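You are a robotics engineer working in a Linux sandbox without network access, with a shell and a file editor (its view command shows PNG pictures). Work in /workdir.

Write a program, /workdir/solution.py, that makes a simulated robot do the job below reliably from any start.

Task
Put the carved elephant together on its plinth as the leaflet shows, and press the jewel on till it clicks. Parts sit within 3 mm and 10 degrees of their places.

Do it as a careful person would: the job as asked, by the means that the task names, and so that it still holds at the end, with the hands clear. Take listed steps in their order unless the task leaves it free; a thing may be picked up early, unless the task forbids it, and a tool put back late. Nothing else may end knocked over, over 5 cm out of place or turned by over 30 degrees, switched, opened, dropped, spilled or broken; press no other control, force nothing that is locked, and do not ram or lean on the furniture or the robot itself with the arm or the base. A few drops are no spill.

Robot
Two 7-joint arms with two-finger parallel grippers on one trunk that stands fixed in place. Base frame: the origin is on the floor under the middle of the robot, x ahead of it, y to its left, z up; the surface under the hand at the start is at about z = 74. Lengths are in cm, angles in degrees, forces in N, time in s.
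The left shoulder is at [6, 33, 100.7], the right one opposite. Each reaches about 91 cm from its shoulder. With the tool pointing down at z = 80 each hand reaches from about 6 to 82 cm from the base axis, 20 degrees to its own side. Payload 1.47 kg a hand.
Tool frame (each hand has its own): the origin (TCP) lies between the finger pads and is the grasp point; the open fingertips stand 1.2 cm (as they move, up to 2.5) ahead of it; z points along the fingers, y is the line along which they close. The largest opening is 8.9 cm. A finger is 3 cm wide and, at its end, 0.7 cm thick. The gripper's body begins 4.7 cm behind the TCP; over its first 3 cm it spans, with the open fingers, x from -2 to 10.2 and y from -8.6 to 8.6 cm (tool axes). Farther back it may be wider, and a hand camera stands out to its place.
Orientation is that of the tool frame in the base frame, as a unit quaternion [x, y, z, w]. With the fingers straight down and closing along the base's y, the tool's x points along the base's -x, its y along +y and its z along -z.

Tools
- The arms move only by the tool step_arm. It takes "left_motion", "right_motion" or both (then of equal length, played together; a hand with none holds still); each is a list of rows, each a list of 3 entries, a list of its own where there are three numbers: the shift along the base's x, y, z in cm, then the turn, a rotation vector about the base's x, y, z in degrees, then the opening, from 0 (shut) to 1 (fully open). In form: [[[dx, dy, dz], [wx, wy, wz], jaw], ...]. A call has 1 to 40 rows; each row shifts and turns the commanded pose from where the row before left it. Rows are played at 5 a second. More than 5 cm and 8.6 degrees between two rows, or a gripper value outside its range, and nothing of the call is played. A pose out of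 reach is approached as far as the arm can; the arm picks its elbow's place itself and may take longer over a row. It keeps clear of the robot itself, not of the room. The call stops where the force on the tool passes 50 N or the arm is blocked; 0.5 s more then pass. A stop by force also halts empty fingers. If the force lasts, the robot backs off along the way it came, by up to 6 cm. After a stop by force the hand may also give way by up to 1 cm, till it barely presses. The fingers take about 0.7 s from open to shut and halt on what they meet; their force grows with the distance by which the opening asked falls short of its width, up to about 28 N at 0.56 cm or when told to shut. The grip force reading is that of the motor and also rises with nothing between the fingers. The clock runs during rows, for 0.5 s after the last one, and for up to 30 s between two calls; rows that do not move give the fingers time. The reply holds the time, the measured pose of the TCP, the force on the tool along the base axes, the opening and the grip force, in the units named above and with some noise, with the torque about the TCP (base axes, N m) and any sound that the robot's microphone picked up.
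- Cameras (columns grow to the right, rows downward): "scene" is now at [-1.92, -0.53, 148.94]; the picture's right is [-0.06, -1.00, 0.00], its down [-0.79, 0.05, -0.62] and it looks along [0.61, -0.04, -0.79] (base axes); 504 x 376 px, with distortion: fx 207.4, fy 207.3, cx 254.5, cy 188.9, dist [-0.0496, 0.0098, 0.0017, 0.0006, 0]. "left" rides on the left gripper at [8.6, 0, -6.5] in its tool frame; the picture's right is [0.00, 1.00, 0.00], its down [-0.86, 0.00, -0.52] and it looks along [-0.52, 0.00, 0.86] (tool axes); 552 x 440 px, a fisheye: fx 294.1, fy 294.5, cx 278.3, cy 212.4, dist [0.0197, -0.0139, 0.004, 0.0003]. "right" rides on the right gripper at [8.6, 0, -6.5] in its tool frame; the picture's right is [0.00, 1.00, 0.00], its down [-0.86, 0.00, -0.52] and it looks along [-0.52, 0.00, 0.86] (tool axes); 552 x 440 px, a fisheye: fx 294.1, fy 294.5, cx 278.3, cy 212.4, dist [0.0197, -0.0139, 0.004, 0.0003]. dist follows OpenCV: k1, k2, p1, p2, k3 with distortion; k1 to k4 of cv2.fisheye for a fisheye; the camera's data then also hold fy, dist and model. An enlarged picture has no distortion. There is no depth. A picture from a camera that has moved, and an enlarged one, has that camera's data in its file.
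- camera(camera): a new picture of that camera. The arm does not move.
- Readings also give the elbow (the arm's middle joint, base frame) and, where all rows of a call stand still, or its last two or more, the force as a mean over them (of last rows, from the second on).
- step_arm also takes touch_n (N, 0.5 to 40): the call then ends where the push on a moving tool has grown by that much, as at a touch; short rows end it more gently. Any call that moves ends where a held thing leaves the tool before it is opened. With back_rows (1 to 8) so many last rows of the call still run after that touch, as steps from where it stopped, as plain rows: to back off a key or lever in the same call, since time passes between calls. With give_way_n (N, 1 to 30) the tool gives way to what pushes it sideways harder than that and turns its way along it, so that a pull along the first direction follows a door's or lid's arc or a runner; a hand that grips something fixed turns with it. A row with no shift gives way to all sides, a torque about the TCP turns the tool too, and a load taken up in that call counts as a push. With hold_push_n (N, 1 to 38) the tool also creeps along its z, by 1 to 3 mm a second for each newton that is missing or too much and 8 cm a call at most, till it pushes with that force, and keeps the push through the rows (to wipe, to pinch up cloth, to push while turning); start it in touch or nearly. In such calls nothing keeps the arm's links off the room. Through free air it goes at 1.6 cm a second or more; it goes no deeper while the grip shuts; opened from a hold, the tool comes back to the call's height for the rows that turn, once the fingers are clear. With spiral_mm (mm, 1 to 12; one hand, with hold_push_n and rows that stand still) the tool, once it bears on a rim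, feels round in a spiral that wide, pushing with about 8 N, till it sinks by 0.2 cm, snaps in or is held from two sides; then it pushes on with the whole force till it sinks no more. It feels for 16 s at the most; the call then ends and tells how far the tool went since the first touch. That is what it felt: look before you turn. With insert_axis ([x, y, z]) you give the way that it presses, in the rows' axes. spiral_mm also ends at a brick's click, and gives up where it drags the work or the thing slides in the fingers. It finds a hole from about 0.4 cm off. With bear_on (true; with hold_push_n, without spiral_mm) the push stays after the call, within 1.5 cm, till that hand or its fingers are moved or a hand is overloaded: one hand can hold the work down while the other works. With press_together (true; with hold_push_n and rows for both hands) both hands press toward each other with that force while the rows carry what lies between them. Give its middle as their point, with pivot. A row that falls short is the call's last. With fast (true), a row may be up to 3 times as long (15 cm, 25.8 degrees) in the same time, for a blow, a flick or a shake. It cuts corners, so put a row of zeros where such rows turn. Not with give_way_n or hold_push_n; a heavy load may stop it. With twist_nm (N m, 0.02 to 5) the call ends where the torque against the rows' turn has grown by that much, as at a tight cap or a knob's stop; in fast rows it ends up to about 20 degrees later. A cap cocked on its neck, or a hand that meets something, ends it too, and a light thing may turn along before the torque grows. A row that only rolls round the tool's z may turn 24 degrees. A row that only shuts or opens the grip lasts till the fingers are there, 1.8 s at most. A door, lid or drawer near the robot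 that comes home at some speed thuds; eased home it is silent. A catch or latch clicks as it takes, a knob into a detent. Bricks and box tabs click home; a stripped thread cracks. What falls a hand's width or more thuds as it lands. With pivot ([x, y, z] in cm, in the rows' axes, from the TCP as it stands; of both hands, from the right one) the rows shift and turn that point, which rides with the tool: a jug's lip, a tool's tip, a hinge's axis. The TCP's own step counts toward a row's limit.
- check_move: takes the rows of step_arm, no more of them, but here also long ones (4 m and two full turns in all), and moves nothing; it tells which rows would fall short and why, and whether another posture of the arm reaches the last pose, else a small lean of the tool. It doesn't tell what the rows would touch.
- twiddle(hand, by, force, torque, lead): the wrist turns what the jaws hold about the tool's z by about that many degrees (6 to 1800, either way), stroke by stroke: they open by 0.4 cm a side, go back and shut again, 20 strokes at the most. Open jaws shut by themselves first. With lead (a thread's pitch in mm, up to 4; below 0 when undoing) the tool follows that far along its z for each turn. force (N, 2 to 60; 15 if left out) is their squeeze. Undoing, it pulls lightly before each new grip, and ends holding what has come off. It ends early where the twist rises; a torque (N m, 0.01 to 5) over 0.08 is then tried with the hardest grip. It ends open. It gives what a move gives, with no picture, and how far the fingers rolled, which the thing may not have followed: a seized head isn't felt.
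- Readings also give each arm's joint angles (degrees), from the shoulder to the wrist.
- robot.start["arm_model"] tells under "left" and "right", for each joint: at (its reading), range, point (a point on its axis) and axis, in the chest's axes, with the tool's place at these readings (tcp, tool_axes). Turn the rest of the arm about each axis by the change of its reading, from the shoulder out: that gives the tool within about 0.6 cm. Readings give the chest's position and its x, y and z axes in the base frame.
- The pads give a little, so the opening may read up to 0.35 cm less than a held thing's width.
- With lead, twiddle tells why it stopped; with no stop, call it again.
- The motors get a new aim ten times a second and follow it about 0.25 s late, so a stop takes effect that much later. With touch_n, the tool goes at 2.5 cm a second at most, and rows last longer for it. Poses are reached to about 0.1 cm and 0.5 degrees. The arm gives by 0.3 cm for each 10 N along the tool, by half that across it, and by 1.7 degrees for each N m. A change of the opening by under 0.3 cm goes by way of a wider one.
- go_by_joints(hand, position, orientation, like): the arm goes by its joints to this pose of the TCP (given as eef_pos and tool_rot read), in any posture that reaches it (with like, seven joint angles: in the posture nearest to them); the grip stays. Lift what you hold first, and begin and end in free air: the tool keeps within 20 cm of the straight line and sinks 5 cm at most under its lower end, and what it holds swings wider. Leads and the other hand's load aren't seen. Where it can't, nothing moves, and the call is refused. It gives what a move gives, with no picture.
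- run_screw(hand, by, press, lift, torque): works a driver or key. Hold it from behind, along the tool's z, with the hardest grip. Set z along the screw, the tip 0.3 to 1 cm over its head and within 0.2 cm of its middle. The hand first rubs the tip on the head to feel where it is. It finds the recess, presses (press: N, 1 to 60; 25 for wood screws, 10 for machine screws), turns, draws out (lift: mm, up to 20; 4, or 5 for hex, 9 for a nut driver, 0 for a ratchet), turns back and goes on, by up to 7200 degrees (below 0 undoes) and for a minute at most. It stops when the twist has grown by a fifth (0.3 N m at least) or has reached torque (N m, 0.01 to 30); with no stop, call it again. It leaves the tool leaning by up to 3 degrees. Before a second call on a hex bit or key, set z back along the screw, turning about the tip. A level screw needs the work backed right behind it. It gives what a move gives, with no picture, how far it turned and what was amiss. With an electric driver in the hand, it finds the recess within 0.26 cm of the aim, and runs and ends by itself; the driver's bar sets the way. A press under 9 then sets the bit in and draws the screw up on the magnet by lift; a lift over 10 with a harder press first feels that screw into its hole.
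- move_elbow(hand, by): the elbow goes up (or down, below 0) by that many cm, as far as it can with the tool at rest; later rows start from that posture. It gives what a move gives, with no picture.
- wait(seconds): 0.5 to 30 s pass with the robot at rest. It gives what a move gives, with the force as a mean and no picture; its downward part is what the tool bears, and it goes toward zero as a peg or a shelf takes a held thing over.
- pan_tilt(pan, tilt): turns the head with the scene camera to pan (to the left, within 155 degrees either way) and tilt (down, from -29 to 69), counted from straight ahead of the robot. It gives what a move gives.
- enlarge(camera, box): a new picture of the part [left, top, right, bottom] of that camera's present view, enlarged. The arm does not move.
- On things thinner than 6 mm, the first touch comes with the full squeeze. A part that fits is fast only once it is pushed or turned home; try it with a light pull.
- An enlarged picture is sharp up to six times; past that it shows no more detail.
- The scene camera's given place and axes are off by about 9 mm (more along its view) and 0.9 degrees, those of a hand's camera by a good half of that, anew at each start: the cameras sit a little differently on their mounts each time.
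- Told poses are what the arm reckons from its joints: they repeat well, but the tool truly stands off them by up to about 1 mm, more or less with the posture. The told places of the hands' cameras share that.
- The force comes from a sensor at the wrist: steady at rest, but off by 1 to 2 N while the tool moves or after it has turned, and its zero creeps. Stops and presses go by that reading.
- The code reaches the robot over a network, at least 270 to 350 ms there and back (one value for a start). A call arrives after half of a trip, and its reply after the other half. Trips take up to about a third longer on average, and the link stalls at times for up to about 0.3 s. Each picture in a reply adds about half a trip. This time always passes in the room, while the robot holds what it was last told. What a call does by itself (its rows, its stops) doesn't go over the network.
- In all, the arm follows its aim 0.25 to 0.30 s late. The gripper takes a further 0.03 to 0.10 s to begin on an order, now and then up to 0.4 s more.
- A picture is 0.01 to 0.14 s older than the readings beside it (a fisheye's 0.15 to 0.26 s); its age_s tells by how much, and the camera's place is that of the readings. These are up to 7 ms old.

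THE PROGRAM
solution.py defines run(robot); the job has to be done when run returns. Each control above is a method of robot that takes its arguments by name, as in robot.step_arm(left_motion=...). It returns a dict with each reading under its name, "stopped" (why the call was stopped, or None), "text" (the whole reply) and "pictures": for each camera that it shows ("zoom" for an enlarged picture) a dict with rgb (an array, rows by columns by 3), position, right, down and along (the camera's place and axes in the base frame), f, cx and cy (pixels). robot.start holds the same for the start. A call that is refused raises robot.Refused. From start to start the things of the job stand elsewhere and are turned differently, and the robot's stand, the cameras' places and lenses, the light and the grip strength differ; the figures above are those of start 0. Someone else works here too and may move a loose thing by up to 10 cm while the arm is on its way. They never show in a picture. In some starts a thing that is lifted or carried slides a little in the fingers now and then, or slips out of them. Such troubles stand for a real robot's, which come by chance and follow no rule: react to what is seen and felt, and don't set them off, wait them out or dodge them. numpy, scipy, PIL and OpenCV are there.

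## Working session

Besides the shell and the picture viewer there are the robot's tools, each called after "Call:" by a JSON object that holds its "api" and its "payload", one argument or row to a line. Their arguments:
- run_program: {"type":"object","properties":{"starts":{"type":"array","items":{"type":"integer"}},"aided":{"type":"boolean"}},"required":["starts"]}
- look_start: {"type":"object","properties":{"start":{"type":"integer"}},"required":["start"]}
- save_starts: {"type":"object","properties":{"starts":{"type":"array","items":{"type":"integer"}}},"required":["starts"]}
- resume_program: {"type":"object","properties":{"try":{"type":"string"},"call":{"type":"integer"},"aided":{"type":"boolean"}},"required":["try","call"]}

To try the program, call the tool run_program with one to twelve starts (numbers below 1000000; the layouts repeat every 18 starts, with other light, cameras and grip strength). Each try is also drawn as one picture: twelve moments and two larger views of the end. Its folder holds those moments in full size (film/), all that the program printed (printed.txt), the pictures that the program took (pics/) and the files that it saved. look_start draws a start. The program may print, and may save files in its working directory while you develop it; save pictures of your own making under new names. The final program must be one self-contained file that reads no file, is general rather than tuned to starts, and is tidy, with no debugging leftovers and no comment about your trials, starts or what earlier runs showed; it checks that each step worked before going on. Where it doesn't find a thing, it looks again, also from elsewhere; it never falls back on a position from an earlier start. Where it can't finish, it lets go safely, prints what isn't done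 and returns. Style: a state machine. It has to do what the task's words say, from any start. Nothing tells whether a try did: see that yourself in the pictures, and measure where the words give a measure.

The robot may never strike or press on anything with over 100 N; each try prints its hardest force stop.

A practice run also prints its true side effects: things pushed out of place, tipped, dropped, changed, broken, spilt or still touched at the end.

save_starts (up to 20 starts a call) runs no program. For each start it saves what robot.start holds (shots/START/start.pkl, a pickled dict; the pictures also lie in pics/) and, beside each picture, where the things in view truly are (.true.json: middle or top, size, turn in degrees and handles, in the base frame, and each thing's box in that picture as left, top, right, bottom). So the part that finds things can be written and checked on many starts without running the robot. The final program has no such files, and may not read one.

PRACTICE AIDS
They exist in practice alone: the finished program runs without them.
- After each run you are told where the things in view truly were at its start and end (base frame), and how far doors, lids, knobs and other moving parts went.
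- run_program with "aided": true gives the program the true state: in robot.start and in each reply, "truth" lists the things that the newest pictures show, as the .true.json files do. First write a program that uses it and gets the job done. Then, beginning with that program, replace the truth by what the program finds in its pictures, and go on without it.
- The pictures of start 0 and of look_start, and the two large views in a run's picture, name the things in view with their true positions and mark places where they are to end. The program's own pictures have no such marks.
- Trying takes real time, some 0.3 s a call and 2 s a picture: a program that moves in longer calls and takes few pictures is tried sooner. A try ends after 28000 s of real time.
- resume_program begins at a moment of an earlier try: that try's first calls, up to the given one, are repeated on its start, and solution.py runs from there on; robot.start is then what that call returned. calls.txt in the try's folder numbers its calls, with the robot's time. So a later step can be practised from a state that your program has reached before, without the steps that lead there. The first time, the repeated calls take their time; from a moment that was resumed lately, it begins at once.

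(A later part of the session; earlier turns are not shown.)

```bash
cd /workdir; cat src/10_math.py src/20_models.py src/25_kinds.py
```

```text
"""Puts the carved elephant together on its plinth.

Every part has a small solid model.  Models are matched to the edges in the
pictures to tell where a part lies, how it sits in the fingers and whether it
is seated.  The same models give collision-free grasps, views and ways.  One
hand works while the other watches.  The state machine is at the end.

Units: cm, degrees, N.  A pose is a 4 x 4 matrix.
"""
import itertools
from collections import Counter
from dataclasses import dataclass
from enum import Enum, auto
from functools import cache, cached_property

import cv2
import numpy as np
from scipy.sparse.csgraph import dijkstra
from scipy.spatial import ConvexHull
from scipy.spatial.distance import cdist
from scipy.spatial.transform import Rotation

# ---------------------------------------------------------------- geometry

X, Y, Z = np.eye(3)
SIDES = (1, -1)


def length(v):
    return np.sqrt(np.einsum("...i,...i", v, v))


def unit(v):
    v = np.asarray(v, float)
    return v / np.maximum(length(v), 1e-12)[..., None]


def shift(*xyz):
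    pose = np.eye(4)
    pose[:3, 3] = xyz
    return pose


def turn(axis, angle=1.0):
    pose = np.eye(4)
    pose[:3, :3] = cv2.Rodrigues(np.radians(angle) * np.asarray(axis, float))[0]
    return pose


def turns(axis, angles, point=np.zeros(3)):
    """A stack of turns about one axis through a point."""
    cross, angles = np.cross(np.eye(3), axis), np.radians(angles)[:, None, None]
    poses = np.tile(np.eye(4), (len(angles), 1, 1))
    poses[:, :3, :3] += np.sin(angles) * cross + (1 - np.cos(angles)) * (cross @ cross)
    poses[:, :3, 3] = point - poses[:, :3, :3] @ point
    return poses


def shifted(poses, offsets):
    poses = poses.copy()
    poses[..., :3, 3] += offsets
    return poses


def pose_from(origin, axes):
    return shift(*origin) @ turn(Rotation.from_matrix(np.transpose(axes)).as_rotvec(degrees=True))


def inverse(pose):
    return np.linalg.inv(pose)


def apply(pose, points):
    """Points moved by one pose, or by each of a stack of poses."""
    moved = np.asarray(points, float) @ np.swapaxes(pose[..., :3, :3], -1, -2)
    return moved + (pose[..., None, :3, 3] if moved.ndim == pose.ndim else pose[..., :3, 3])


def rotation_vector(pose):
    return Rotation.from_matrix(pose[..., :3, :3]).as_rotvec(degrees=True)


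def twist(pose):
    """A pose as six numbers: its shift and its rotation vector."""
    return np.concatenate([pose[:3, 3], rotation_vector(pose)])


def untwist(six):
    return shift(*six[:3]) @ turn(six[3:])


def angle_between(a, b):
    return np.degrees(np.arccos(np.clip(np.sum(unit(a) * unit(b), -1), -1, 1)))


def swing(a, b):
    """The shortest turn that takes direction a to direction b."""
    axis = np.cross(a, b)
    if length(axis) < 1e-6:
        axis = np.cross(a, X if abs(unit(a)[0]) < 0.9 else Y)
    return turn(unit(axis), angle_between(a, b))


def about(point, rotation):
    return shift(*point) @ rotation @ shift(*-np.asarray(point))


def heading(pose):
    return np.degrees(np.arctan2(pose[1, 0], pose[0, 0]))


def grid(*axes):
    return np.array(list(itertools.product(*axes)), float)


def box_distance(points, low, high):
    return length(points - np.minimum(np.maximum(points, low), high))


class Shape:
    """A union of convex pieces, each given as (material, points)."""

    def __init__(self, *pieces):
        self.materials = np.array([material for material, _ in pieces])
        self.pieces = [np.asarray(points, float) for _, points in pieces]
        self.points = np.vstack(self.pieces)
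        self.lows = np.array([p.min(0) for p in self.pieces])
        self.highs = np.array([p.max(0) for p in self.pieces])
        self.centre = (self.lows.min(0) + self.highs.max(0)) / 2
        self.radius = length(self.points - self.centre).max()

    @cached_property
    def hulls(self):
        return [ConvexHull(p) for p in self.pieces]

    @cached_property
    def planes(self):
        return [np.unique(h.equations.round(5), axis=0).astype(np.float32) for h in self.hulls]

    @cached_property
    def edges(self):
        """For each edge that is no seam: its end points' numbers, its two faces' planes and its piece."""
        ends, faces, owner, first = [], [], [], 0
        for number, hull in enumerate(self.hulls):
            for corner in range(3):
                other = hull.neighbors[:, corner]
                pair = np.stack([hull.equations, hull.equations[other]], 1)
                keep = (other > np.arange(len(other))) & (length(pair[:, 0] - pair[:, 1]) > 1e-4)
                ends.append(np.delete(hull.simplices, corner, 1)[keep] + first)
                faces.append(pair[keep])
                owner.append(np.full(keep.sum(), number))
            first += len(hull.points)
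        ends, faces, owner = np.vstack(ends), np.vstack(faces), np.concatenate(owner)
        middles, seam = self.points[ends].mean(1), np.zeros(len(ends), bool)
        for number, planes in enumerate(self.planes):
            alike = (owner != number) & (self.materials[owner] == self.materials[number])
            seam |= alike & ((middles @ planes[:, :3].T + planes[:, 3]).max(1) < 0.01)
        return ends[~seam], faces[~seam], owner[~seam]

    @cached_property
    def skin(self):
        """Points spread over the surface."""
        weights = np.array([w for w in grid(*[range(7)] * 3) if w.sum() == 6]) / 6
        points = np.vstack([(weights @ h.points[h.simplices]).reshape(-1, 3) for h in self.hulls])
        points = points[np.argsort(-length(points - self.centre))]
        cells = np.round(points / (0.25 + 0.1 * self.radius))
        return points[np.unique(cells, axis=0, return_index=True)[1]]

    def distance(self, points, reach):
        """Signed distance of the points, never too large; infinite beyond their reach."""
        result = np.full(len(points), np.inf)
        rows = np.flatnonzero(box_distance(points, self.lows.min(0), self.highs.max(0)) < reach)
        points, reach = np.float32(points[rows]), np.broadcast_to(reach, len(result))[rows]
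        for low, high, planes in zip(self.lows, self.highs, self.planes):
            outside = box_distance(points, low, high)
            near = np.flatnonzero(outside < reach)
            for batch in np.array_split(near, 1 + len(near) // 4000):
                gap = (planes[:, :3] @ points[batch].T + planes[:, 3:]).max(0)
                gap = np.where(gap > 0, np.maximum(gap, outside[batch]), gap)
                result[rows[batch]] = np.minimum(result[rows[batch]], gap)
        return result

    def cast(self, eye, rays):
        """How far each ray from the eye goes to each piece; infinite if it misses."""
        depth = np.full((len(rays), len(self.pieces)), np.inf)
        middles = (self.lows + self.highs) / 2 - eye
        near = length(middles) ** 2 - (rays @ middles.T) ** 2 < length(self.highs - self.lows) ** 2 / 4
        for number in np.flatnonzero(near.any(0)):
            planes, rows = self.planes[number], np.flatnonzero(near[:, number])
            slope = rays[rows].astype(np.float32) @ planes[:, :3].T + np.float32(1e-12)
            reach = -(planes[:, :3] @ eye + planes[:, 3]).astype(np.float32) / slope
            enter = np.where(slope < 0, reach, -np.inf).max(1)
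            hit = (enter > 0) & (enter < np.where(slope > 0, reach, np.inf).min(1))
            depth[rows[hit], number] = enter[hit]
        return depth


def box(xs, ys, zs):
    return grid(xs, ys, zs)


def post(*levels):
    """Rectangular levels, each (z, half length, half width)."""
    return np.vstack([box((-a, a), (-b, b), [z]) for z, a, b in levels])


def loft(power, *levels, count=48):
    """Superelliptic levels, each (z, half length, half width)."""
    angle = np.linspace(0, 2 * np.pi, count, endpoint=False)
    ring = np.stack([np.cos(angle), np.sin(angle), 0 * angle], 1)
    ring /= (np.abs(ring) ** power).sum(1, keepdims=True) ** (1 / power)
    return np.vstack([ring * (a, b, 0) + z * Z for z, a, b in levels])


def lathe(*levels, count=24):
    """Round levels, each (z, radius)."""
    return loft(2, *[(z, r, r) for z, r in levels], count=count)


def plate(half, *corners):
    """A polygon of (y, z) corners, drawn out along x."""
    return np.array([(side * half, y, z) for y, z in corners for side in SIDES])


def tube(material, *path):
    """The pieces of a bent rod through the points (x, z, radius)."""
    path = np.array(path, float)
    spine = np.insert(path[:, :2], 1, 0, axis=1)
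    rings = [apply(shift(*at) @ turn(Y, np.degrees(np.arctan2(way[0], way[2]))), lathe((0, r), count=16))
             for at, way, r in zip(spine, np.gradient(spine, axis=0), path[:, 2])]
    return [(material, np.vstack(pair)) for pair in zip(rings, rings[1:])]


def round_hole(z, radius):
    return lathe((z - 0.004, radius), (z + 0.004, radius))


def square_hole(z, a, b):
    return post((z - 0.004, a, b), (z + 0.004, a, b))


def mirrored(material, points):
    return [(material, points * (1, side, 1)) for side in SIDES]


# ------------------------------------------------------------------ models
# A part's origin is where it bears on its carrier, and it goes on along its -z.

PLINTH_TOP = 1.80
LEG_TOP = 4.60
BACK_TOP = 5.60
NECK_TOP = 2.20
HEAD_TOP = 4.40
SADDLE_TOP = 1.30
CUP_TOP = 2.05
HOLDER_TOP = 5.20
LEG_HOLES = grid(SIDES, SIDES, [0]) * (3.00, 1.50, 0)
NECK = np.array([8.10, 0, NECK_TOP])
RUMP = np.array([-4.40, 0, 5.20])
EAR_SLOT = np.array([-0.40, 0.90, HEAD_TOP])
TUSK_SOCKET = shift(2.35, 1.74, 1.10) @ turn(Z, 28.5) @ turn(Y, 82.0)
TABLE_HEIGHT = 74.0
TABLE_HALF = np.array([31.8, 45.35, 0])


def plinth_shape():
    return Shape(
        ("dark", loft(3, (0, 9, 5), (0.70, 9, 5), count=72)),
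        ("dark", loft(3, (0.70, 8.40, 4.40), (1.60, 8.65, 4.65), (PLINTH_TOP, 8.50, 4.50), count=72)),
        *[("hole", round_hole(PLINTH_TOP, 0.44) + at) for at in LEG_HOLES])


def leg_shape():
    waist = (2.40, 1.00)
    return Shape(
        ("red", lathe(waist, (LEG_TOP, 1.25))),
        ("red", lathe((1.38, 1.00), waist)),
        ("red", lathe((0, 1.19), (0.40, 1.18), (1, 1.02))),
        ("gold", lathe((1, 1.06), (1.38, 1.05))),
        ("pale", lathe((-1, 0.28), (-0.77, 0.40), (0, 0.40))),
        ("pale", lathe((LEG_TOP, 0.40), (5.16, 0.40), (5.50, 0.24))))


def body_shape():
    return Shape(
        ("red", loft(2.77, (0, 4.90, 2.56), (0.80, 5.25, 2.74), (1.92, 5.60, 2.90), (3.36, 5.47, 2.82),
                     (4.77, 4.64, 2.38), (BACK_TOP, 2.75, 1.43))),
        ("red", loft(2.77, (0.83, 2.69, 1.04), (1.55, 3.32, 1.42), (NECK_TOP, 3.38, 1.50)) + 6.02 * X),
        ("pale", post((BACK_TOP, 0.45, 0.45), (7.68, 0.45, 0.45), (7.90, 0.33, 0.33))),
        ("pale", post((0, 0.55, 0.55), (1.38, 0.55, 0.55), (1.60, 0.43, 0.43)) + NECK),
        ("gold", lathe((-2, 0.82), (-0.13, 0.81), (0, 0.75)) + RUMP),
        ("hole", square_hole(0, 0.34, 0.34) + RUMP),
        *[("hole", round_hole(0, 0.45) + at) for at in LEG_HOLES])


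def saddle_shape():
    half, top = 2.30, 0.38
    ridge, knee, hem = [(1.49, 0), (1.63, top)], [(2.54, -0.74), (2.88, -0.55)], [(2.96, -2.15), (3.32, -2.10)]
    return Shape(
        ("cloth", plate(half, *ridge, *[(-y, z) for y, z in ridge])),
        *mirrored("cloth", plate(half, *ridge, *knee)),
        *mirrored("cloth", plate(half, *knee, *hem)),
        *mirrored("gold", plate(half, *hem, (3.02, -3.01), (3.40, -2.99))),
        ("gold", lathe((top, 1.40), (1.20, 1.40), (SADDLE_TOP, 1.30), count=32)),
        ("hole", square_hole(SADDLE_TOP, 0.49, 0.49)))


def head_shape():
    return Shape(
        ("red", loft(2.60, (0, 1.67, 1.60), (0.71, 2.11, 2.03), (1.79, 2.28, 2.19), (2.91, 2.29, 2.19),
                     (3.86, 2.08, 1.98), (HEAD_TOP, 1.72, 1.65))),
        *tube("red", (1.75, 2.26, 1.06), (2.87, 1.62, 0.87), (3.66, 1.13, 0.77), (4.25, 1.08, 0.74),
              (5.01, 1.38, 0.68), (5.50, 2.08, 0.64), (5.62, 2.96, 0.58), (5.36, 3.95, 0.52),
              (5.11, 4.82, 0.46), (5.29, 5.33, 0.44), (5.68, 5.60, 0.45)),
        *mirrored("gold", apply(TUSK_SOCKET, lathe((-1.30, 0.62), (-0.10, 0.61), (0, 0.57)))),
        *mirrored("hole", apply(TUSK_SOCKET, round_hole(0, 0.34))),
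        *mirrored("hole", square_hole(0, 0.29, 0.49) + EAR_SLOT),
        ("hole", square_hole(0, 0.59, 0.59)))


def tusk_shape():
    return Shape(
        ("ivory", lathe((0, 0.43), (1.19, 0.42), (2.33, 0.36), (3.36, 0.25), (4.18, 0.07))),
        ("pale", lathe((-1.10, 0.19), (-0.90, 0.30), (0, 0.30))))


def ear_shape():
    half, crown, pit, chin, cheek = 0.24, (1.42, 1.47), (0.91, 0), (1.24, -0.21), (1.49, -0.96)
    return Shape(
        ("red", post((0, half, 0.45), (-0.78, half, 0.45), (-1.00, 0.14, 0.34))),
        ("red", plate(half, (-0.53, 0), (-0.56, 0.61), (0.41, 1.19), crown, pit)),
        ("red", plate(half, pit, crown, chin)),
        ("red", plate(half, chin, crown, cheek)),
        ("red", plate(half, crown, (2.47, 1.37), (3.41, 0.68), (3.77, -0.47), (3.47, -1.87), (2.74, -3.07),
                      (2.20, -3.45), (1.89, -3.44), (1.46, -2.94), cheek)))


def tail_shape():
    return Shape(
        ("red", post((0, 0.30, 0.29), (-0.74, 0.30, 0.29), (-0.97, 0.18, 0.17))),
        ("red", post((0, 0.55, 0.54), (0.89, 0.55, 0.54))),
        *tube("red", (-0.35, 0.60, 0.33), (-0.93, 0.62, 0.36), (-1.49, 0.25, 0.35), (-1.83, -0.37, 0.32),
              (-1.93, -1.14, 0.28), (-1.94, -1.98, 0.30), (-2.04, -2.80, 0.45), (-2.11, -3.23, 0.42),
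              (-2.17, -3.68, 0.20), (-2.19, -3.82, 0.08)))


def cup_shape():
    petal = np.vstack([lathe((z, r), count=12) + x * X for z, r, x in
                       ((0, 0.31, 0.90), (0.43, 0.43, 1.38), (1.06, 0.55, 1.55), (1.95, 0.54, 1.55),
                        (CUP_TOP, 0.51, 1.55))])
    return Shape(
        ("pale", lathe((0, 1.19), (1.20, 1.85), (CUP_TOP, 1.80))),
        *[("pale", apply(turn(Z, 30 * k), petal)) for k in range(12)],
        ("pale", lathe((CUP_TOP, 0.30), (2.84, 0.30), (3.00, 0.22))))


def jewel_shape():
    foot, neck = (0.32, 0.81), (2.60, 0.49)
    return Shape(
        ("gold", lathe((0, 0.80), foot)),
        ("gold", lathe(foot, (0.73, 1.01), (1.38, 1.15), (1.98, 0.99), neck)),
        ("gold", lathe(neck, (3.30, 0.08))),
        ("hole", round_hole(0, 0.33)))


def ear_holder_shape():
    return Shape(
        ("oak", post((0, 9.50, 3.50), (1, 9.50, 3.50))),
        ("oak", post((1, 9.50, 0.90), (HOLDER_TOP, 9.50, 0.90)) - 1.60 * Y),
        ("hole", square_hole(0, 0.33, 0.33) + (-6.60, -1.60, HOLDER_TOP)))


def tusk_rest_shape():
    return Shape(
        ("oak", post((0, 2.80, 5.00), (0.80, 2.80, 5.00))),
        *[("oak", post((0.80, 0.30, 5.00), (1.82, 0.30, 5.00)) + x * X) for x in (-2.08, 1.30)])


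def leg_holder_shape():
    return Shape(
        ("oak", post((0, 10.2, 2.80), (2, 10.2, 2.80))),
        *[("hole", round_hole(2, 0.45) + k * 2.60 * X) for k in (-3, -1, 1, 3)])


def leaflet_shape():
    return Shape(("paper", apply(turn(Y, 26.0), box((0, 0.40), (-21.0, 21.0), (0, 29.7)))))


def table_shape():
    return Shape(("table", post((-0.05, *TABLE_HALF[:2]), (0, *TABLE_HALF[:2]))))


def finger_shape():
    """Its origin is in the plane of the pad, at the tip; y points outward."""
    return Shape(
        ("black", box((-1.55, 1.55), (0, 0.72), (-4.10, 0))),
        ("black", box((-0.85, 0.85), (0.40, 1.38), (-5.30, -0.80))),
        ("black", box((-1.50, 1.50), (0.50, 1.80), (-6.00, -4.10))))


@dataclass(eq=False)
class Kind:
    """A sort of thing.

    rests: its directions that may point down when it lies about.
    period: the least turn about its z that makes no difference.
    grips: where the pads may touch it, as (middle, closing direction, width, cost).
    depth: how far it slides onto its carrier.
    passable: whether it has room for both hands at once.
    """
    name: str
    shape: Shape
    rests: tuple = (-Z,)
    period: int = 360
    grips: tuple = ()
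    depth: float = 0.0
    passable: bool = True

    @property
    def step(self):
        """The spacing of the places at which it is sought."""
        return min(0.25 + 0.07 * self.shape.radius, 1.5)

    @cached_property
    def spins(self):
        return np.array([turn(Z, angle) for angle in range(0, 360, self.period)])

    def resting(self, down, yaw=0):
        """The pose in which it rests on a level surface, with its middle over the origin."""
        pose = turn(Z, yaw) @ swing(down, -Z)
        return shift(*-apply(pose, self.shape.centre)[:2], -apply(pose, self.shape.points)[:, 2].min()) @ pose

    def resting_poses(self, rests):
        step = 12 if self.shape.radius > 6 else 15
        return [self.resting(down, yaw) for down in rests
                for yaw in range(0, self.period if abs(unit(down)[2]) == 1 else 360, step)]

    def places(self, middle, half):
        return middle + grid(*[np.arange(-h, h + 1e-6, self.step) for h in half])


def fan(middle, closing, axis, angles, width, cost, cost_per_degree):
    """Grips whose closing direction is turned about an axis by each of the angles."""
    return [(middle, apply(turn(axis, a), closing), width, cost + cost_per_degree * abs(a)) for a in angles]


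ROUND = 15
PLINTH = Kind("plinth", plinth_shape(), period=180)
LEG = Kind("leg", leg_shape(), (-Z, X), ROUND, depth=1.0,
           grips=[((0, 0, 4.3), Y, 2.5, 0), ((0, 0, 0.5), Y, 2.4, 1)])
BODY = Kind("body", body_shape(), (-Z, Y, -Y), depth=0.9,
            grips=[((0.3, 0, 2.2), Y, 5.8, 0)])
SADDLE = Kind("saddle", saddle_shape(), (-Z, Z, X, Y), 180, depth=2.3,
              grips=[((0, 0, -2.1), Y, 6.8, 0), ((0, 0, 0.2), X, 4.6, 0.5), ((0, 0, 1.0), Y, 2.8, 1)])
HEAD = Kind("head", head_shape(), (-Z, Y, -Y, -X, Z - 0.25 * X), depth=1.6,
            grips=fan((0, 0, 2.4), Y, Z, (-45, 0, 45), 4.5, 0, 0.05) + [((0, 0, 2.2), Z, 4.4, 0.5)])
TUSK = Kind("tusk", tusk_shape(), (X,), ROUND, depth=1.1, passable=False,
            grips=[((0, 0, 1.0), Y, 0.85, 0), ((0, 0, 1.45), Y, 0.85, 0)])
EAR = Kind("ear", ear_shape(), (X, -X), depth=1.0,
           grips=[((0, 1.7, 0.8), X, 0.55, 0), ((0, 2.5, -2.0), X, 0.55, 1.5), ((0, 2.0, -1.0), Z, 4.9, 1.5)])
TAIL = Kind("tail", tail_shape(), (Y, -Y), depth=1.0,
            grips=[((0, 0, 0.65), Y, 1.1, 0), ((-2.03, 0, -2.8), Y, 0.9, 1.5), ((-2.03, 0, -2.8), X, 0.9, 1),
                   ((-0.73, 0, -0.15), X - 0.8 * Z, 2.45, 1.5), ((0, 0, -0.04), Z, 1.86, 2),
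                   ((-0.82, 0, -1.47), X + 1.7 * Z, 5.5, 2.5)])
CUP = Kind("cup", cup_shape(), (-Z, Z + 0.5 * X, X), 30, depth=1.0,
           grips=[((0, 0, 1.5), Y, 4.2, 0), ((0, 0, 1.5), apply(turn(Z, 15), Y), 4.1, 0), ((0, 0, 2.7), Y, 0.6, 2)])
JEWEL = Kind("jewel", jewel_shape(), (-Z, X - 0.2 * Z, X + 0.25 * Z), ROUND, depth=0.95, passable=False,
             grips=[((0, 0, 1.4), Y, 2.3, 0)])
EAR_HOLDER = Kind("ear holder", ear_holder_shape())
TUSK_REST = Kind("tusk rest", tusk_rest_shape())
LEG_HOLDER = Kind("leg holder", leg_holder_shape(), period=180)
LEAFLET = Kind("leaflet", leaflet_shape())
TABLE = Kind("table", table_shape())
FINGER = Kind("finger", finger_shape())

# What a holder holds, in which poses, and with how much play.
BERTHS = {
    EAR_HOLDER: (EAR, [shift(x, -1.60, HOLDER_TOP + 0.03) @ turn(X, -3) for x in (0, 6.60)], (0.06, 2)),
    TUSK_REST: (TUSK, [shift(-1.48, y, 1.77) @ turn(Y, 89) for y in (2.48, -2.48)], (0.05, 0.06, 0.3, 1, 1.5, 0.01)),
}
```

```bash
cd /workdir; cat src/30_vision.py src/35_search.py
```

```text
# ------------------------------------------------------------------ vision

# How light, red and yellow each material looks beside the table top.
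LOOKS = {
    "table": (0, 0, 0), "room": (-0.1, -0.3, -0.45), "paper": (0.4, -0.35, -0.45),
    "red": (-0.6, 1.2, -0.1), "cloth": (-0.4, 2.2, -0.4), "gold": (0, 0.35, 1.2),
    "pale": (0.05, 0, 0.1), "ivory": (0.3, -0.15, -0.2), "oak": (-0.35, 0.2, 0.1),
    "dark": (-0.8, -0.1, -0.5), "black": (-1.5, -0.4, -0.5), "hole": (-2.2, 0.5, 0),
}
CHANNELS = np.array([[1 / 3, 1 / 3, 1 / 3], [2.5, -2.5, 0], [0, 1.5, -1.5]], np.float32)


class Thing:
    """Something with a pose relative to its parent.  Without a kind it is a bare frame."""

    def __init__(self, kind=None, local=np.eye(4), parent=None):
        self.kind, self.shape, self.local, self.parent = kind, kind and kind.shape, local, parent

    @property
    def pose(self):
        return self.local if self.parent is None else self.parent.pose @ self.local

    @property
    def centre(self):
        return apply(self.pose, self.shape.centre)

    def put(self, pose, parent=None):
        self.parent, self.local = parent, pose if parent is None else inverse(parent.pose) @ pose

    def rides_on(self, other):
        return self is other or (self.parent is not None and self.parent.rides_on(other))


@dataclass
class Outline:
    """Sample points on the visible edges of a thing."""
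    points: np.ndarray
    pixels: np.ndarray
    normals: np.ndarray
    contrasts: np.ndarray
    edges: np.ndarray
    share: float


def edge_evidence(steps, contrasts):
    """Strength of colour steps, chiefly of those that go the expected way."""
    trust = 0.8 * np.minimum(1, length(contrasts) / 0.7)
    return trust * np.maximum(0, (steps * unit(contrasts)).sum(-1)) + (1 - trust) * length(steps)


class View:
    """A picture without distortion, with the robot's state at that moment.

    The lens rides on a frame whose told pose may be a little off: by the wobble.
    """

    def __init__(self, lens, focal, centre, size, rgb=None, frozen=None, spheres=None, wobble=None):
        self.lens, self.focal, self.centre, self.size = lens, focal, np.array(centre), np.array(size)
        self.rgb, self.frozen = rgb, frozen or {}
        self.spheres = np.zeros((0, 4)) if spheres is None else spheres
        self.wobble = wobble or Thing()

    @cached_property
    def colours(self):
        return np.log(cv2.GaussianBlur(self.rgb.astype(np.float32), (0, 0), 0.8) + 14) @ CHANNELS.T

    def chain(self, thing):
        """The pose of a thing in this picture, and those of the frames that carry it."""
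        if thing is None:
            return np.eye(4), {}
        pose, frames = self.chain(thing.parent)
        pose = frames[thing] = pose @ self.frozen.get(thing, thing.local)
        if thing is self.lens.parent:
            pose = frames[self.wobble] = pose @ self.wobble.local
        return pose, frames

    def pose(self, thing=None):
        return self.chain(thing or self.lens)[0]

    def project(self, points):
        seen = apply(inverse(self.pose()), points)
        return self.centre + self.focal * seen[..., :2] / np.maximum(seen[..., 2:], 1e-3)

    def margin(self, pixels):
        return np.minimum(pixels, self.size - 1 - pixels).min(-1)

    def contains(self, pixels, margin=3):
        return self.margin(pixels) > margin

    def scale(self, points):
        """Pixels per cm at the points."""
        return self.focal / np.maximum(apply(inverse(self.pose()), points)[..., 2], 2)

    def behind_robot(self, points):
        eye = self.pose()[:3, 3]
        spheres = self.spheres[length(self.spheres[:, :3] - eye) > self.spheres[:, 3] + 2]
        along = unit(points - eye) @ (spheres[:, :3] - eye).T
        aside = length(spheres[:, :3] - eye) ** 2 - along ** 2
        return ((aside < spheres[:, 3] ** 2) & (along > 0) & (along < length(points - eye)[:, None])).any(1)

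    def outline(self, thing, scene, spacing, margin=3):
        shape, pose, eye = thing.shape, self.pose(thing), self.pose()[:3, 3]
        ends, faces, owner = shape.edges
        facing = faces[..., :3] @ apply(inverse(pose), eye) + faces[..., 3] > 0
        sharp = (faces[:, 0, :3] * faces[:, 1, :3]).sum(1) < 0.62
        edges = np.flatnonzero((facing[:, 0] != facing[:, 1]) | (facing.all(1) & sharp))
        first, last = (apply(pose, shape.points[ends[edges, k]]) for k in (0, 1))
        runs = self.project(last) - self.project(first)
        lengths = np.minimum(length(runs), 3000) + 1e-9
        stations = np.arange(spacing / 2, lengths.sum(), spacing)
        rows = np.searchsorted(np.cumsum(lengths), stations)
        left = (np.cumsum(lengths)[rows] - stations) / lengths[rows]
        points, edges = last[rows] + (first - last)[rows] * left[:, None], edges[rows]
        pixels, normals = self.project(points), unit(runs[rows, ::-1] * (1, -1))
        outward = self.project(points + 0.01 * faces[edges, :, :3].sum(1) @ pose[:3, :3].T) - pixels
        normals *= np.where((normals * outward).sum(1) < 0, -1, 1)[:, None]

        rays, depth = unit(points - eye), length(points - eye)
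        gap, beyond = np.full(len(rays), np.inf), np.full(len(rays), "room", "U5")
        material, crease, own = shape.materials[owner[edges]], facing[edges].all(1), None
        for other in [thing] + [t for t in scene if t is not thing]:
            back = inverse(self.pose(other))
            middle = apply(self.pose(other), other.shape.centre) - eye
            near = np.flatnonzero(middle @ middle - (rays @ middle) ** 2 < other.shape.radius ** 2 + 0.1)
            near = near if own is None else near[own[near]]
            if len(near):
                hits = other.shape.cast(apply(back, eye), rays[near] @ back[:3, :3].T) - depth[near, None]
                if other is thing:
                    hits[np.arange(len(near)), owner[edges[near]]] = np.inf
                closer = hits.min(1) < gap[near]
                gap[near[closer]] = hits.min(1)[closer]
                beyond[near[closer]] = other.shape.materials[hits.argmin(1)[closer]]
            if other is thing:
                own = (gap > -0.06) & ((beyond != material) | (gap > np.where(crease, 0.05, 0.5)))
        keep = own & (gap > -0.12) & self.contains(pixels, margin) & ~self.behind_robot(points)
        contrasts = np.array([np.subtract(LOOKS[b], LOOKS[m]) for m, b in zip(material[keep], beyond[keep])])
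        contrasts = contrasts.reshape(-1, 3) * (~crease | (material == "hole"))[keep, None]
        return Outline(points[keep], pixels[keep], normals[keep], contrasts, edges[keep],
                       keep.sum() / max(own.sum(), 1))

    def edges_across(self, outline, reach):
        """Offsets (pixels) and strengths of the picture's edges across each sample."""
        offsets = np.arange(-int(reach) - 3, int(reach) + 4)
        spots = outline.pixels[:, None] + outline.normals[:, None] * offsets[:, None]
        along = outline.normals[:, None, ::-1] * (1, -1)
        profile = sum(cv2.remap(self.colours, (spots + k * along).astype(np.float32), None, cv2.INTER_LINEAR,
                                borderMode=cv2.BORDER_REPLICATE) for k in (-2, 0, 2)) / 3
        steps = profile[:, 3:] - profile[:, :-3]
        evidence = edge_evidence(steps, outline.contrasts[:, None])
        before, here, after = evidence[:, :-2], evidence[:, 1:-1], evidence[:, 2:]
        peak = (here > before) & (here >= after)
        fine = np.where(peak, 0.5 * (before - after) / np.minimum(before + after - 2 * here, -1e-6), 0)
        toward_light = 0.6 * steps[:, 1:-1, 0]  # on a logarithmic scale a blurred edge seems to lie in the dark
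        return offsets[1:-4] + 1.5 + fine + toward_light, here * peak

    def support(self, thing, scene):
        """How well the picture bears out a thing's pose (0 to 1), and the share of it in sight."""
        outline = self.outline(thing, scene, 4)
        if len(outline.points) < 6:
            return 0.0, 0.0
        blur = 0.8 + 0.025 * self.scale(outline.points.mean(0))
        offsets, strength = self.edges_across(outline, 3 * blur)
        needed = 0.04 + 0.08 * np.minimum(length(outline.contrasts), 1.5)[:, None]
        found = np.minimum(strength / needed / 2, 1) * np.exp(-0.5 * (offsets / blur) ** 4)
        return found.max(1).mean(), outline.share


class Slack:
    """How far a frame may be from a given local pose: six deviations, in the axes of `frame`."""

    def __init__(self, thing, deviations, local=None, frame=np.eye(4)):
        self.thing, self.frame = thing, frame
        self.deviations = np.repeat(deviations, 3) if len(deviations) == 2 else np.array(deviations)
        self.rest = (thing.local if local is None else local) @ frame

    def offset(self):
        return twist(inverse(self.rest) @ self.thing.local @ self.frame)

    def move(self, six):
        self.thing.local = self.thing.local @ self.frame @ untwist(six) @ inverse(self.frame)


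def sensitivity(view, thing, outline, slacks):
    """By how many pixels each sample moves across its edge for each freedom of the slacks."""
    camera, carrying_lens = view.chain(view.lens)
    carrying_thing = view.chain(thing)[1]
    seen = apply(inverse(camera), outline.points)
    lean = -(outline.normals * seen[:, :2]).sum(1) / seen[:, 2]
    pull = np.column_stack([outline.normals, lean]) * view.focal / seen[:, 2:] @ camera[:3, :3].T
    table = np.zeros((len(pull), len(slacks), 6))
    for column, slack in enumerate(slacks):
        for sign, frames in ((1, carrying_thing), (-1, carrying_lens)):
            if slack.thing in frames:
                frame = frames[slack.thing] @ slack.frame
                force = pull @ frame[:3, :3]
                moment = np.radians(np.cross(apply(inverse(frame), outline.points), force))
                table[:, column] += sign * np.hstack([force, moment])
    return table.reshape(len(pull), 6 * len(slacks))


def match(views, things, slacks, scene, reach):
    """Moves the slack frames till the things' outlines lie on edges, sought within reach (cm)."""
    stiffness = np.concatenate([slack.deviations for slack in slacks]) ** -2.0
    for span in np.geomspace(reach, 0.08, 2 + (reach > 0.15) + (reach > 0.6)):
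        terms = []
        for view, thing in itertools.product(views, things):
            outline = view.outline(thing, scene, np.clip(view.scale(view.pose(thing)[:3, 3]) / 6, 3, 8))
            if len(outline.points) > 3:
                scale = view.scale(outline.points.mean(0))
                offsets, strength = view.edges_across(outline, 2 + span * scale)
                terms.append((sensitivity(view, thing, outline, slacks), offsets,
                              np.minimum(strength, 0.7) ** 2, scale))
        start = np.concatenate([slack.offset() for slack in slacks])
        step = np.zeros(len(start))
        for fraction in np.geomspace(0.5, 0.15, 7):
            matrix, vector = np.diag(stiffness), -stiffness * start
            for table, offsets, strength, scale in terms:
                blur = 0.6 + fraction * span * scale
                odds = strength * np.exp(-0.5 * ((offsets - (table @ step)[:, None]) / blur) ** 2)
                total = odds.sum(1) + 1e-12
                weighted = table.T * total / (total + 0.01) / (1 + (0.04 + 0.5 * fraction * span) * scale) ** 2
                matrix = matrix + weighted @ table
                vector = vector + weighted @ ((odds * offsets).sum(1) / total)
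            step = np.linalg.solve(matrix, vector)
        for slack, six in zip(slacks, step.reshape(-1, 6)):
            slack.move(six)


def support(views, thing, scene):
    """Support for a thing's pose over several views, and the largest share of it in sight."""
    scores, shares = np.array([(0, 0)] + [view.support(thing, scene) for view in views]).T
    return scores @ shares / max(shares.sum(), 1e-9), shares.max()


class Finder:
    """Slides the outline of a kind of thing over the edges that no known thing accounts for."""
    SECTORS = 16

    def __init__(self, view, kind, known, middle):
        self.view, self.kind = view, kind
        self.shrink = min(1.0, max(2.5 / kind.step, 4) / view.scale(middle))
        self.colours = cv2.resize(view.colours, None, fx=self.shrink, fy=self.shrink, interpolation=cv2.INTER_AREA)
        self.look = np.array(LOOKS[kind.shape.materials[0]])
        self.vivid = self.look[1:].max() > 1
        self.free = ~self.covered(known)
        if self.vivid:
            self.free &= self.tinted(known[0])
        self.maps = {}

    def cells(self, points):
        return np.clip((self.view.project(points) + 0.5) * self.shrink, -1e4, 1e4).astype(np.int32)

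    def covered(self, known):
        mask = np.zeros(self.colours.shape[:2], np.uint8)
        for thing in known:
            cells = self.cells(apply(self.view.pose(thing), thing.shape.points))
            if thing.kind is not TABLE and np.abs(cells).max() < 1e4:
                pieces = np.split(cells, np.cumsum([len(piece) for piece in thing.shape.pieces]))
                for material, corners in zip(thing.shape.materials, pieces):
                    if not self.vivid or material == "paper" or max(LOOKS[material]) > 1:
                        cv2.fillConvexPoly(mask, cv2.convexHull(corners), 1)
        return cv2.dilate(mask, np.ones((5, 5))) > 0

    def tinted(self, table):
        """Where the picture has the sought hue, judged against that of the table."""
        spots = apply(table.pose, grid(*[np.linspace(-1, 1, 40)] * 2, [0]) * TABLE_HALF)
        columns, rows = self.cells(spots[self.view.contains(self.view.project(spots), 2 / self.shrink)]).T
        samples = self.colours[rows, columns][self.free[rows, columns]]
        plain = np.median(samples if len(samples) > 10 else self.colours.reshape(-1, 3), axis=0)
        hue = (self.colours - plain)[..., 1:] @ unit(self.look[1:])
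        return cv2.dilate(np.uint8(hue > 0.35), np.ones((7, 7))) > 0

    def edge_distance(self, contrast, sectors, cells):
        """Distance from the cells to the nearest edge with that contrast and direction."""
        signed = length(contrast) > 0.45 and self.kind is not TABLE
        key = tuple(contrast) if signed else None
        if key not in self.maps:
            image = self.colours @ np.float32(unit(contrast) if signed else X + Z * (self.kind is TABLE))
            strength, angle = cv2.cartToPolar(*(cv2.Sobel(image, -1, k, 1 - k, scale=0.25) for k in (1, 0)))
            strong = self.free & (strength > 0.09 + 0.13 * signed * min(length(contrast), 1.5))
            sector = np.where(strong, angle * self.SECTORS / (2 * np.pi) % self.SECTORS, self.SECTORS).astype(np.uint8)
            count = self.SECTORS if signed else self.SECTORS // 2
            others = [np.uint8(np.append((k - np.arange(self.SECTORS)) % count > 1, 1)) for k in range(count)]
            self.maps[key] = np.array([cv2.distanceTransform(o[sector], cv2.DIST_L2, 3) for o in others]).clip(0, 1e4)
        maps = self.maps[key]
        inside = np.clip(cells, 0, np.array(maps.shape[:0:-1]) - 1)
        return maps[sectors % len(maps), inside[..., 1], inside[..., 0]] + np.abs(cells - inside) @ (1, 1)

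    def rate(self, pose, places):
        """How well the thing, in this pose shifted to each of the nearby places, fits the edges."""
        middle = places.mean(0)
        scale = self.view.scale(middle)
        spacing = self.kind.shape.radius * scale / 6
        outline = self.view.outline(Thing(self.kind, shift(*middle) @ pose), [], spacing, margin=-np.inf)
        sectors = np.round(np.arctan2(*outline.normals.T[::-1]) * self.SECTORS / (2 * np.pi)).astype(int)
        cells = self.cells(outline.points + (places - middle)[:, None])
        total = np.zeros(len(places))
        for contrast in set(map(tuple, outline.contrasts)):
            rows = (outline.contrasts == contrast).all(1)
            distance = self.edge_distance(contrast, sectors[rows], cells[:, rows])
            total += np.exp(-(distance / (0.7 * self.kind.step * scale * self.shrink)) ** 2).sum(1)
        return total / max(len(sectors), 1)

    def guesses(self, poses, places):
        """The best (score, pose) for each pose in each patch of the places that has edges all round."""
        centres = self.cells(places + apply(poses[0], self.kind.shape.centre))
        reach = self.kind.shape.radius * self.view.scale(places) * self.shrink
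        edges = self.edge_distance(-self.look, np.arange(self.SECTORS)[:, None], centres)
        places = places[(edges < reach).sum(0) >= 7]
        patches = np.floor(places[:, :2] / (7 + self.kind.shape.radius)) @ (1, 1000)
        for patch, pose in itertools.product(np.unique(patches), poses):
            scores = self.rate(pose, places[patches == patch])
            yield scores.max(), shift(*places[patches == patch][scores.argmax()]) @ pose


def resting_slack(thing, along=1.0, yaw=10.0):
    """Slack for a loose thing.  Unless it stands upright or lies in its holder it may be leaning on something."""
    if thing.parent and thing.parent.kind in BERTHS:
        _, berths, play = BERTHS[thing.parent.kind]
        return Slack(thing, play, min(berths, key=lambda berth: length(berth[:3, 3] - thing.local[:3, 3])))
    axis, is_round = thing.pose[:3, 2], thing.kind.period == ROUND
    if angle_between(axis, Z) < 2:
        deviations = along, along, 0.02, 0.1, 0.1, 0.01 if is_round else yaw
    else:
        deviations = along, along, 0.25, 0.01 if is_round else 6.0, 6.0, yaw
    frame = shift(*thing.centre) @ turn(Z, np.degrees(np.arctan2(axis[1], axis[0])))
    return Slack(thing, deviations, frame=inverse(thing.pose) @ frame)


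def overlap(thing, others):
    """How deep a thing sticks in the others."""
    skin = apply(thing.pose, np.vstack([thing.shape.skin, [piece.mean(0) for piece in thing.shape.pieces]]))
    return -min([0] + [other.shape.distance(apply(inverse(other.pose), skin), 0.1).min() for other in others])


def search(views, kind, poses, places, known, count=1, enough=0.55):
    """Up to so many things that the views show in about one of the poses, shifted to one of the places.

    The known things begin with the table.
    """
    centres = places + apply(poses[0], kind.shape.centre)
    margins = np.array([view.margin(view.project(centres)) for view in views])
    guesses = []
    for number, view in enumerate(views):
        share = places[(margins.argmax(0) == number) & (margins.max(0) > 0)]
        if len(share):
            guesses += Finder(view, kind, known, share.mean(0)).guesses(poses, share)
    tried = {}
    for guess, pose in sorted(guesses, key=lambda g: -g[0]):
        thing = Thing(kind, pose)
        if len(tried) == 4 + 3 * count or guess < 0.25:
            break
        rivals = [score for other, score in tried.items() if length(thing.centre - other.centre) < 2]
        if len(rivals) < 4 and max(rivals, default=0) < 0.8 and overlap(thing, known) < 1.2:
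            seeing = [view for view in views if view.contains(view.project(thing.centre), -20)]
            match(seeing, [thing], [resting_slack(thing)], known, 1.5 * kind.step)
            score, share = support(seeing, thing, known)
            tried[thing] = score * min(1, 0.6 + share)
    found = []
    for thing in sorted(tried, key=tried.get, reverse=True):
        if tried[thing] > enough and overlap(thing, known + found) < 0.4:
            found.append(thing)
    return found[:count]
```

```bash
cd /workdir; cat src/40_arm.py
```

```text
# ------------------------------------------------------------ robot models
# A ball is (x, y, z, radius).  A posture is seven joint angles.

FULL_OPENING = 8.89
REST_POSTURE = np.array([-38, -26, 36, 104, 15, 98, 0], float)


def fingertip(width):
    """How far the fingertips stand ahead of the TCP at an opening."""
    return np.sqrt(5.5 ** 2 - (width / 2 - 0.9) ** 2) - 3.0


def balls(radius, xs, ys, zs):
    return grid(xs, ys, zs, [radius])


FINGER_BALLS = np.vstack([
    balls(0.15, (-1.05, -0.35, 0.35, 1.05), (0.15, 0.57), [-0.15]),
    balls(0.15, (-1.35, 1.35), (0.15, 0.57), [-0.33]),
    balls(0.36, (-1.2, 1.2), [0.36], (-0.75, -1.4, -2.1, -2.9, -3.7)),
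    balls(0.36, (-0.42, 0.42), [0.36], [-0.6]),
    balls(0.69, (-0.3, 0.3), [0.69], (-1.45, -2.3, -3.3)),
    balls(1.0, (-0.5, 0.5), [1.1], [-4.7])])
PALM_BALLS = np.vstack([
    balls(2.0, (-1.2, 1.2), (-3.7, -1.25, 1.25, 3.7), [-6.2]),
    balls(3.9, [0], (-1.9, 1.9), [-9.8]),
    balls(4.7, [0], [0], (-13.5, -17.0)),
    balls(1.6, [0], (-4.6, 4.6), [-16.5]),
    [(9.4, 0, -7.7, 2.8), (5.5, 0, -10.6, 1.8), (-4.2, 0, -9.8, 3.0)]])


def gripper_balls(widths):
    """The gripper at each of the openings, in its tool frame."""
    w = np.asarray(widths, float)[:, None]
    finger = FINGER_BALLS + np.stack([0 * w, w / 2, fingertip(w), 0 * w], -1)
    knee = np.stack([0 * w, 4.6 + 0.37 * w, -3.9 - 0.12 * w - 0.02 * w ** 2, 1.2 + 0 * w], -1)
    links = [knee + share * (finger[:, -1:] * (0, 1, 1, 1) - knee) for share in (0, 0.35, 0.7)]
    side = np.concatenate([finger, *links], 1)
    return np.concatenate([side, side * (1, -1, 1, 1), np.tile(PALM_BALLS, (len(w), 1, 1))], 1)


def carried(poses, local_balls):
    """Balls moved by each of the poses."""
    centres = apply(poses, local_balls[..., :3])
    return np.concatenate([centres, np.broadcast_to(local_balls[..., 3:], centres.shape[:-1] + (1,))], -1)


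def ball_gaps(moving, fixed):
    """The least gap between each set of moving balls and the fixed ones."""
    a, b = np.float32(moving), np.float32(fixed)
    squares = ((length(a[..., :3]) ** 2)[..., None] + (length(b[..., :3]) ** 2)[..., None, :]
               - 2 * a[..., :3] @ np.swapaxes(b[..., :3], -1, -2))
    return (np.sqrt(np.abs(squares)) - a[..., 3:] - b[..., None, :, 3]).min((-1, -2), initial=np.inf)


def angle_about(axis, u, v):
    """The turn about the axis that takes u toward v."""
    return np.degrees(np.arctan2(np.cross(u, v) @ axis, (u * v).sum(-1) - (u @ axis) * (v @ axis)))


def angles_for(axis, u, v, product):
    """The two turns of u about the axis that give it this dot product with v; NaN if there is none."""
    cosine = (product - (u @ axis) * (v @ axis)) / (length(np.cross(axis, u)) * length(np.cross(axis, v)) + 1e-9)
    spread = np.where(np.abs(cosine) < 1.0001, np.degrees(np.arccos(np.clip(cosine, -1, 1))), np.nan)
    return angle_about(axis, u, v)[..., None] + spread[:, None] * SIDES


class Arm:
    """The kinematics of one arm, from the robot's own account of its joints."""
    ROLLS = np.arange(-168, 169, 6)
    LONGEST = 64.3
    LEVERS = np.radians([60, 60, 45, 50, 22, 26, 10])

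    def __init__(self, start, name):
        model, chest = start["arm_model"][name], pose_from(start["chest position"], start["chest axes"])
        self.at, self.limits = np.array(model["at"]), np.transpose(model["range"])
        self.points, self.axes = apply(chest, model["point"]), unit(model["axis"] @ chest[:3, :3].T)
        self.tool = chest @ pose_from(model["tcp"], model["tool_axes"])
        self.shoulder = self.points[0]
        self.links, self.link_balls = self.clothe()

    def clothe(self):
        """Balls round the links, and for each the number of joints that move it."""
        shoulder, _, top, elbow, wrist, _, flange = self.points
        hinge, bend, nod = self.axes[1::2] * np.sign(self.axes[0] @ Z)
        forearm = self.axes[4] * np.sign(self.axes[4] @ (wrist - elbow))
        parts = [(0, shoulder - d * Z, 6) for d in (8, 15, 22)]
        parts += [(2, shoulder + s * (top - shoulder) + d * hinge, 6) for s in (0, 0.45) for d in (0, 7)]
        parts += [(3, shoulder + 0.75 * (top - shoulder), 5.5), (3, elbow, 5.5), (4, elbow - 7.5 * bend, 7.0)]
        parts += [(4, wrist - 27 * forearm - 6.0 * bend, 6.0)]
        parts += [(4, wrist - d * forearm, 5) for d in (25, 19)]
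        parts += [(5, wrist - d * forearm - e * nod, 4.6) for d, e in ((13, 1), (7, 4), (0, 5.3))]
        parts += [(6, wrist + nod, 4.8)] + [(6, flange - d * self.tool[:3, 2], 4.9) for d in (6, 9, 11.5)]
        return np.array([link for link, _, _ in parts]), np.array([(*at, radius) for _, at, radius in parts])

    def joint(self, number, angles):
        return turns(self.axes[number], angles, self.points[number])

    def forward(self, postures):
        """The tool's pose and the links' balls in each posture."""
        moved, centres = np.eye(4), np.tile(self.link_balls, (len(postures), 1, 1))
        for number, angles in enumerate(np.transpose(postures - self.at)):
            moved = moved @ self.joint(number, angles)
            rows = self.links == number + 1
            centres[:, rows] = carried(moved, self.link_balls[rows])
        return moved @ self.tool, centres

    def stretch(self, tools):
        """The least distance from shoulder to wrist with the tool in each pose."""
        wrist = apply(inverse(self.tool), self.points[5])
        shoulder = np.einsum("...ji,...j", tools[..., :3, :3], self.shoulder - tools[..., :3, 3])
        return np.hypot(length(shoulder[..., :2]) - length(wrist[:2]), shoulder[..., 2] - wrist[2])

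    def solve(self, tools):
        """For each tool pose, a row of postures that reach it and how awkward each is (infinite if none)."""
        shoulder, elbow, wrist, axes = self.shoulder, self.points[3], self.points[5], self.axes
        hands = ((tools @ inverse(self.tool))[:, None] @ self.joint(6, self.at[6] - self.ROLLS)).reshape(-1, 4, 4)
        back = np.einsum("nji,nj->ni", hands[:, :3, :3], shoulder - hands[:, :3, 3]) - wrist
        upper, lower = shoulder - elbow, wrist - elbow
        bends = angles_for(axes[3], lower, upper, (upper @ upper + lower @ lower - length(back) ** 2) / 2)[:, 1]
        toward = apply(self.joint(3, -bends), shoulder) - wrist
        nods = angles_for(axes[5], back, axes[4], toward @ axes[4])
        rows, branches = np.nonzero(np.isfinite(nods) & (length(back) < self.LONGEST)[:, None])
        bends, nods = bends[rows], nods[rows, branches]
        twists = angle_about(axes[4], apply(turns(axes[5], nods), back[rows, None])[:, 0], toward[rows])
        rest = hands[rows] @ self.joint(5, -nods) @ self.joint(4, -twists) @ self.joint(3, -bends)
        pointing = rest[:, :3, :3] @ axes[2]
        rolls = self.ROLLS[rows % len(self.ROLLS)] - self.at[6]
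        postures, costs = np.zeros((len(hands), 2, 2, 7)), np.full((len(hands), 2, 2), np.inf)
        for branch, lifts in enumerate(angles_for(axes[1], axes[2], axes[0], pointing @ axes[0]).T):
            pans = angle_about(axes[0], apply(turns(axes[1], lifts), axes[2]), pointing)
            left = turns(axes[1], -lifts) @ turns(axes[0], -pans) @ rest
            swivels = angle_about(axes[2], axes[3], left[:, :3, :3] @ axes[3])
            found = (np.stack([pans, lifts, swivels, bends, twists, nods, rolls], 1) + self.at + 180) % 360 - 180
            room = np.minimum(found - self.limits[0], self.limits[1] - found).min(1)
            cost = (length(found / (120, 200, 70, np.inf, 130, np.inf, 300)) ** 2 + np.maximum(0, 1 - room / 20)
                    + np.maximum(0, length(back[rows]) - self.LONGEST + 3) / 3)
            postures[rows, branches, branch] = found
            costs[rows, branches, branch] = np.where((room > 6) & (cost < 4), cost, np.inf)
        return postures.reshape(len(tools), 4 * len(self.ROLLS), 7), costs.reshape(len(tools), 4 * len(self.ROLLS))

    def follow(self, tools, postures):
        """For each tool pose the posture nearest to a given one, and by how much the joints differ."""
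        options, costs = self.solve(tools)
        change = np.where(np.isfinite(costs), length(options - postures[..., None, :]), np.inf)
        return options[np.arange(len(tools)), change.argmin(1)], change.min(1)


def told_pose(picture):
    return pose_from(picture["position"], [picture[axis] for axis in ("right", "down", "along")])


class Camera:
    """A camera whose lens rides on a carrier; the robot tells where it believes the lens to be."""

    def __init__(self, name, picture, carrier, wobble):
        self.name, self.carrier, self.wobble = name, carrier, wobble
        self.mount = inverse(carrier.pose) @ told_pose(picture)
        self.lens = Thing(local=self.mount, parent=carrier)
        self.size = np.array(picture["rgb"].shape[1::-1])
        self.focal, self.centre = picture["f"], np.array([picture["cx"], picture["cy"]])

    def window(self, point, radius):
        """The part of the picture that shows a ball, or None if its middle is out of view."""
        seen = apply(inverse(self.lens.pose), point)
        angle, spread = np.radians(angle_between(seen, Z)), np.arctan2(radius, length(seen))
        if self.name == "scene":
            slope = np.tan(min(angle, 1.1))
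            angle, spread = slope * (1 - 0.04 * slope ** 2), spread * (1 + 0.6 * slope ** 2)
        middle = self.centre + self.focal * angle * unit(seen[:2])
        if np.minimum(middle, self.size - middle).min() < 20:
            return None
        half = np.clip(self.focal * spread / self.size[1], 1 / 12, 1 / 2) * self.size
        middle = np.clip(middle, half, self.size - half)
        return [int(v) for v in (*(middle - half), *(middle + half))]


class Hand:
    """An arm with its gripper and camera, as last read."""

    def __init__(self, start, name):
        self.name, self.arm, self.tool = name, Arm(start, name), Thing()
        self.bulk = len(PALM_BALLS) + len(self.arm.links)
        self.fingers = [Thing(FINGER, parent=self.tool) for _ in SIDES]
        self.posture = self.width = self.force = self.load = self.load_width = self.other = None
        self.read(start)
        self.opening = self.width
        self.camera = Camera(name, start["pictures"][name], self.tool, wobble=(0.06, 0.08))

    def read(self, reply):
        spin = Rotation.from_quat(reply[f"{self.name}_tool_rot"]).as_rotvec(degrees=True)
        self.tool.local = shift(*reply[f"{self.name}_eef_pos"]) @ turn(spin)
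        self.posture = np.array(reply[f"{self.name}_joint angles"], float)
        self.force = np.array(reply[f"{self.name}_contact_force"], float)
        self.width = reply[f"{self.name}_width"]
        for finger, yaw in zip(self.fingers, (0, 180)):
            finger.local = turn(Z, yaw) @ shift(0, self.width / 2, fingertip(self.width))

    def unload(self, carrier=None):
        part, self.load = self.load, None
        part.put(part.pose, carrier)
        return part

    def tool_balls(self):
        """The gripper and its load, in the tool frame."""
        local = gripper_balls([self.width])[0]
        if self.load is None:
            return local
        return np.vstack([np.insert(apply(self.load.local, self.load.shape.skin), 3, 0.1, axis=1), local])

    def balls(self, postures=None):
        """Load, gripper and arm in each posture, or as they stand."""
        if postures is None:
            return np.vstack([carried(self.tool.pose, self.tool_balls()), self.arm.forward(self.posture[None])[1][0]])
        tools, links = self.arm.forward(postures)
        return np.concatenate([carried(tools, self.tool_balls()), links], 1)
```

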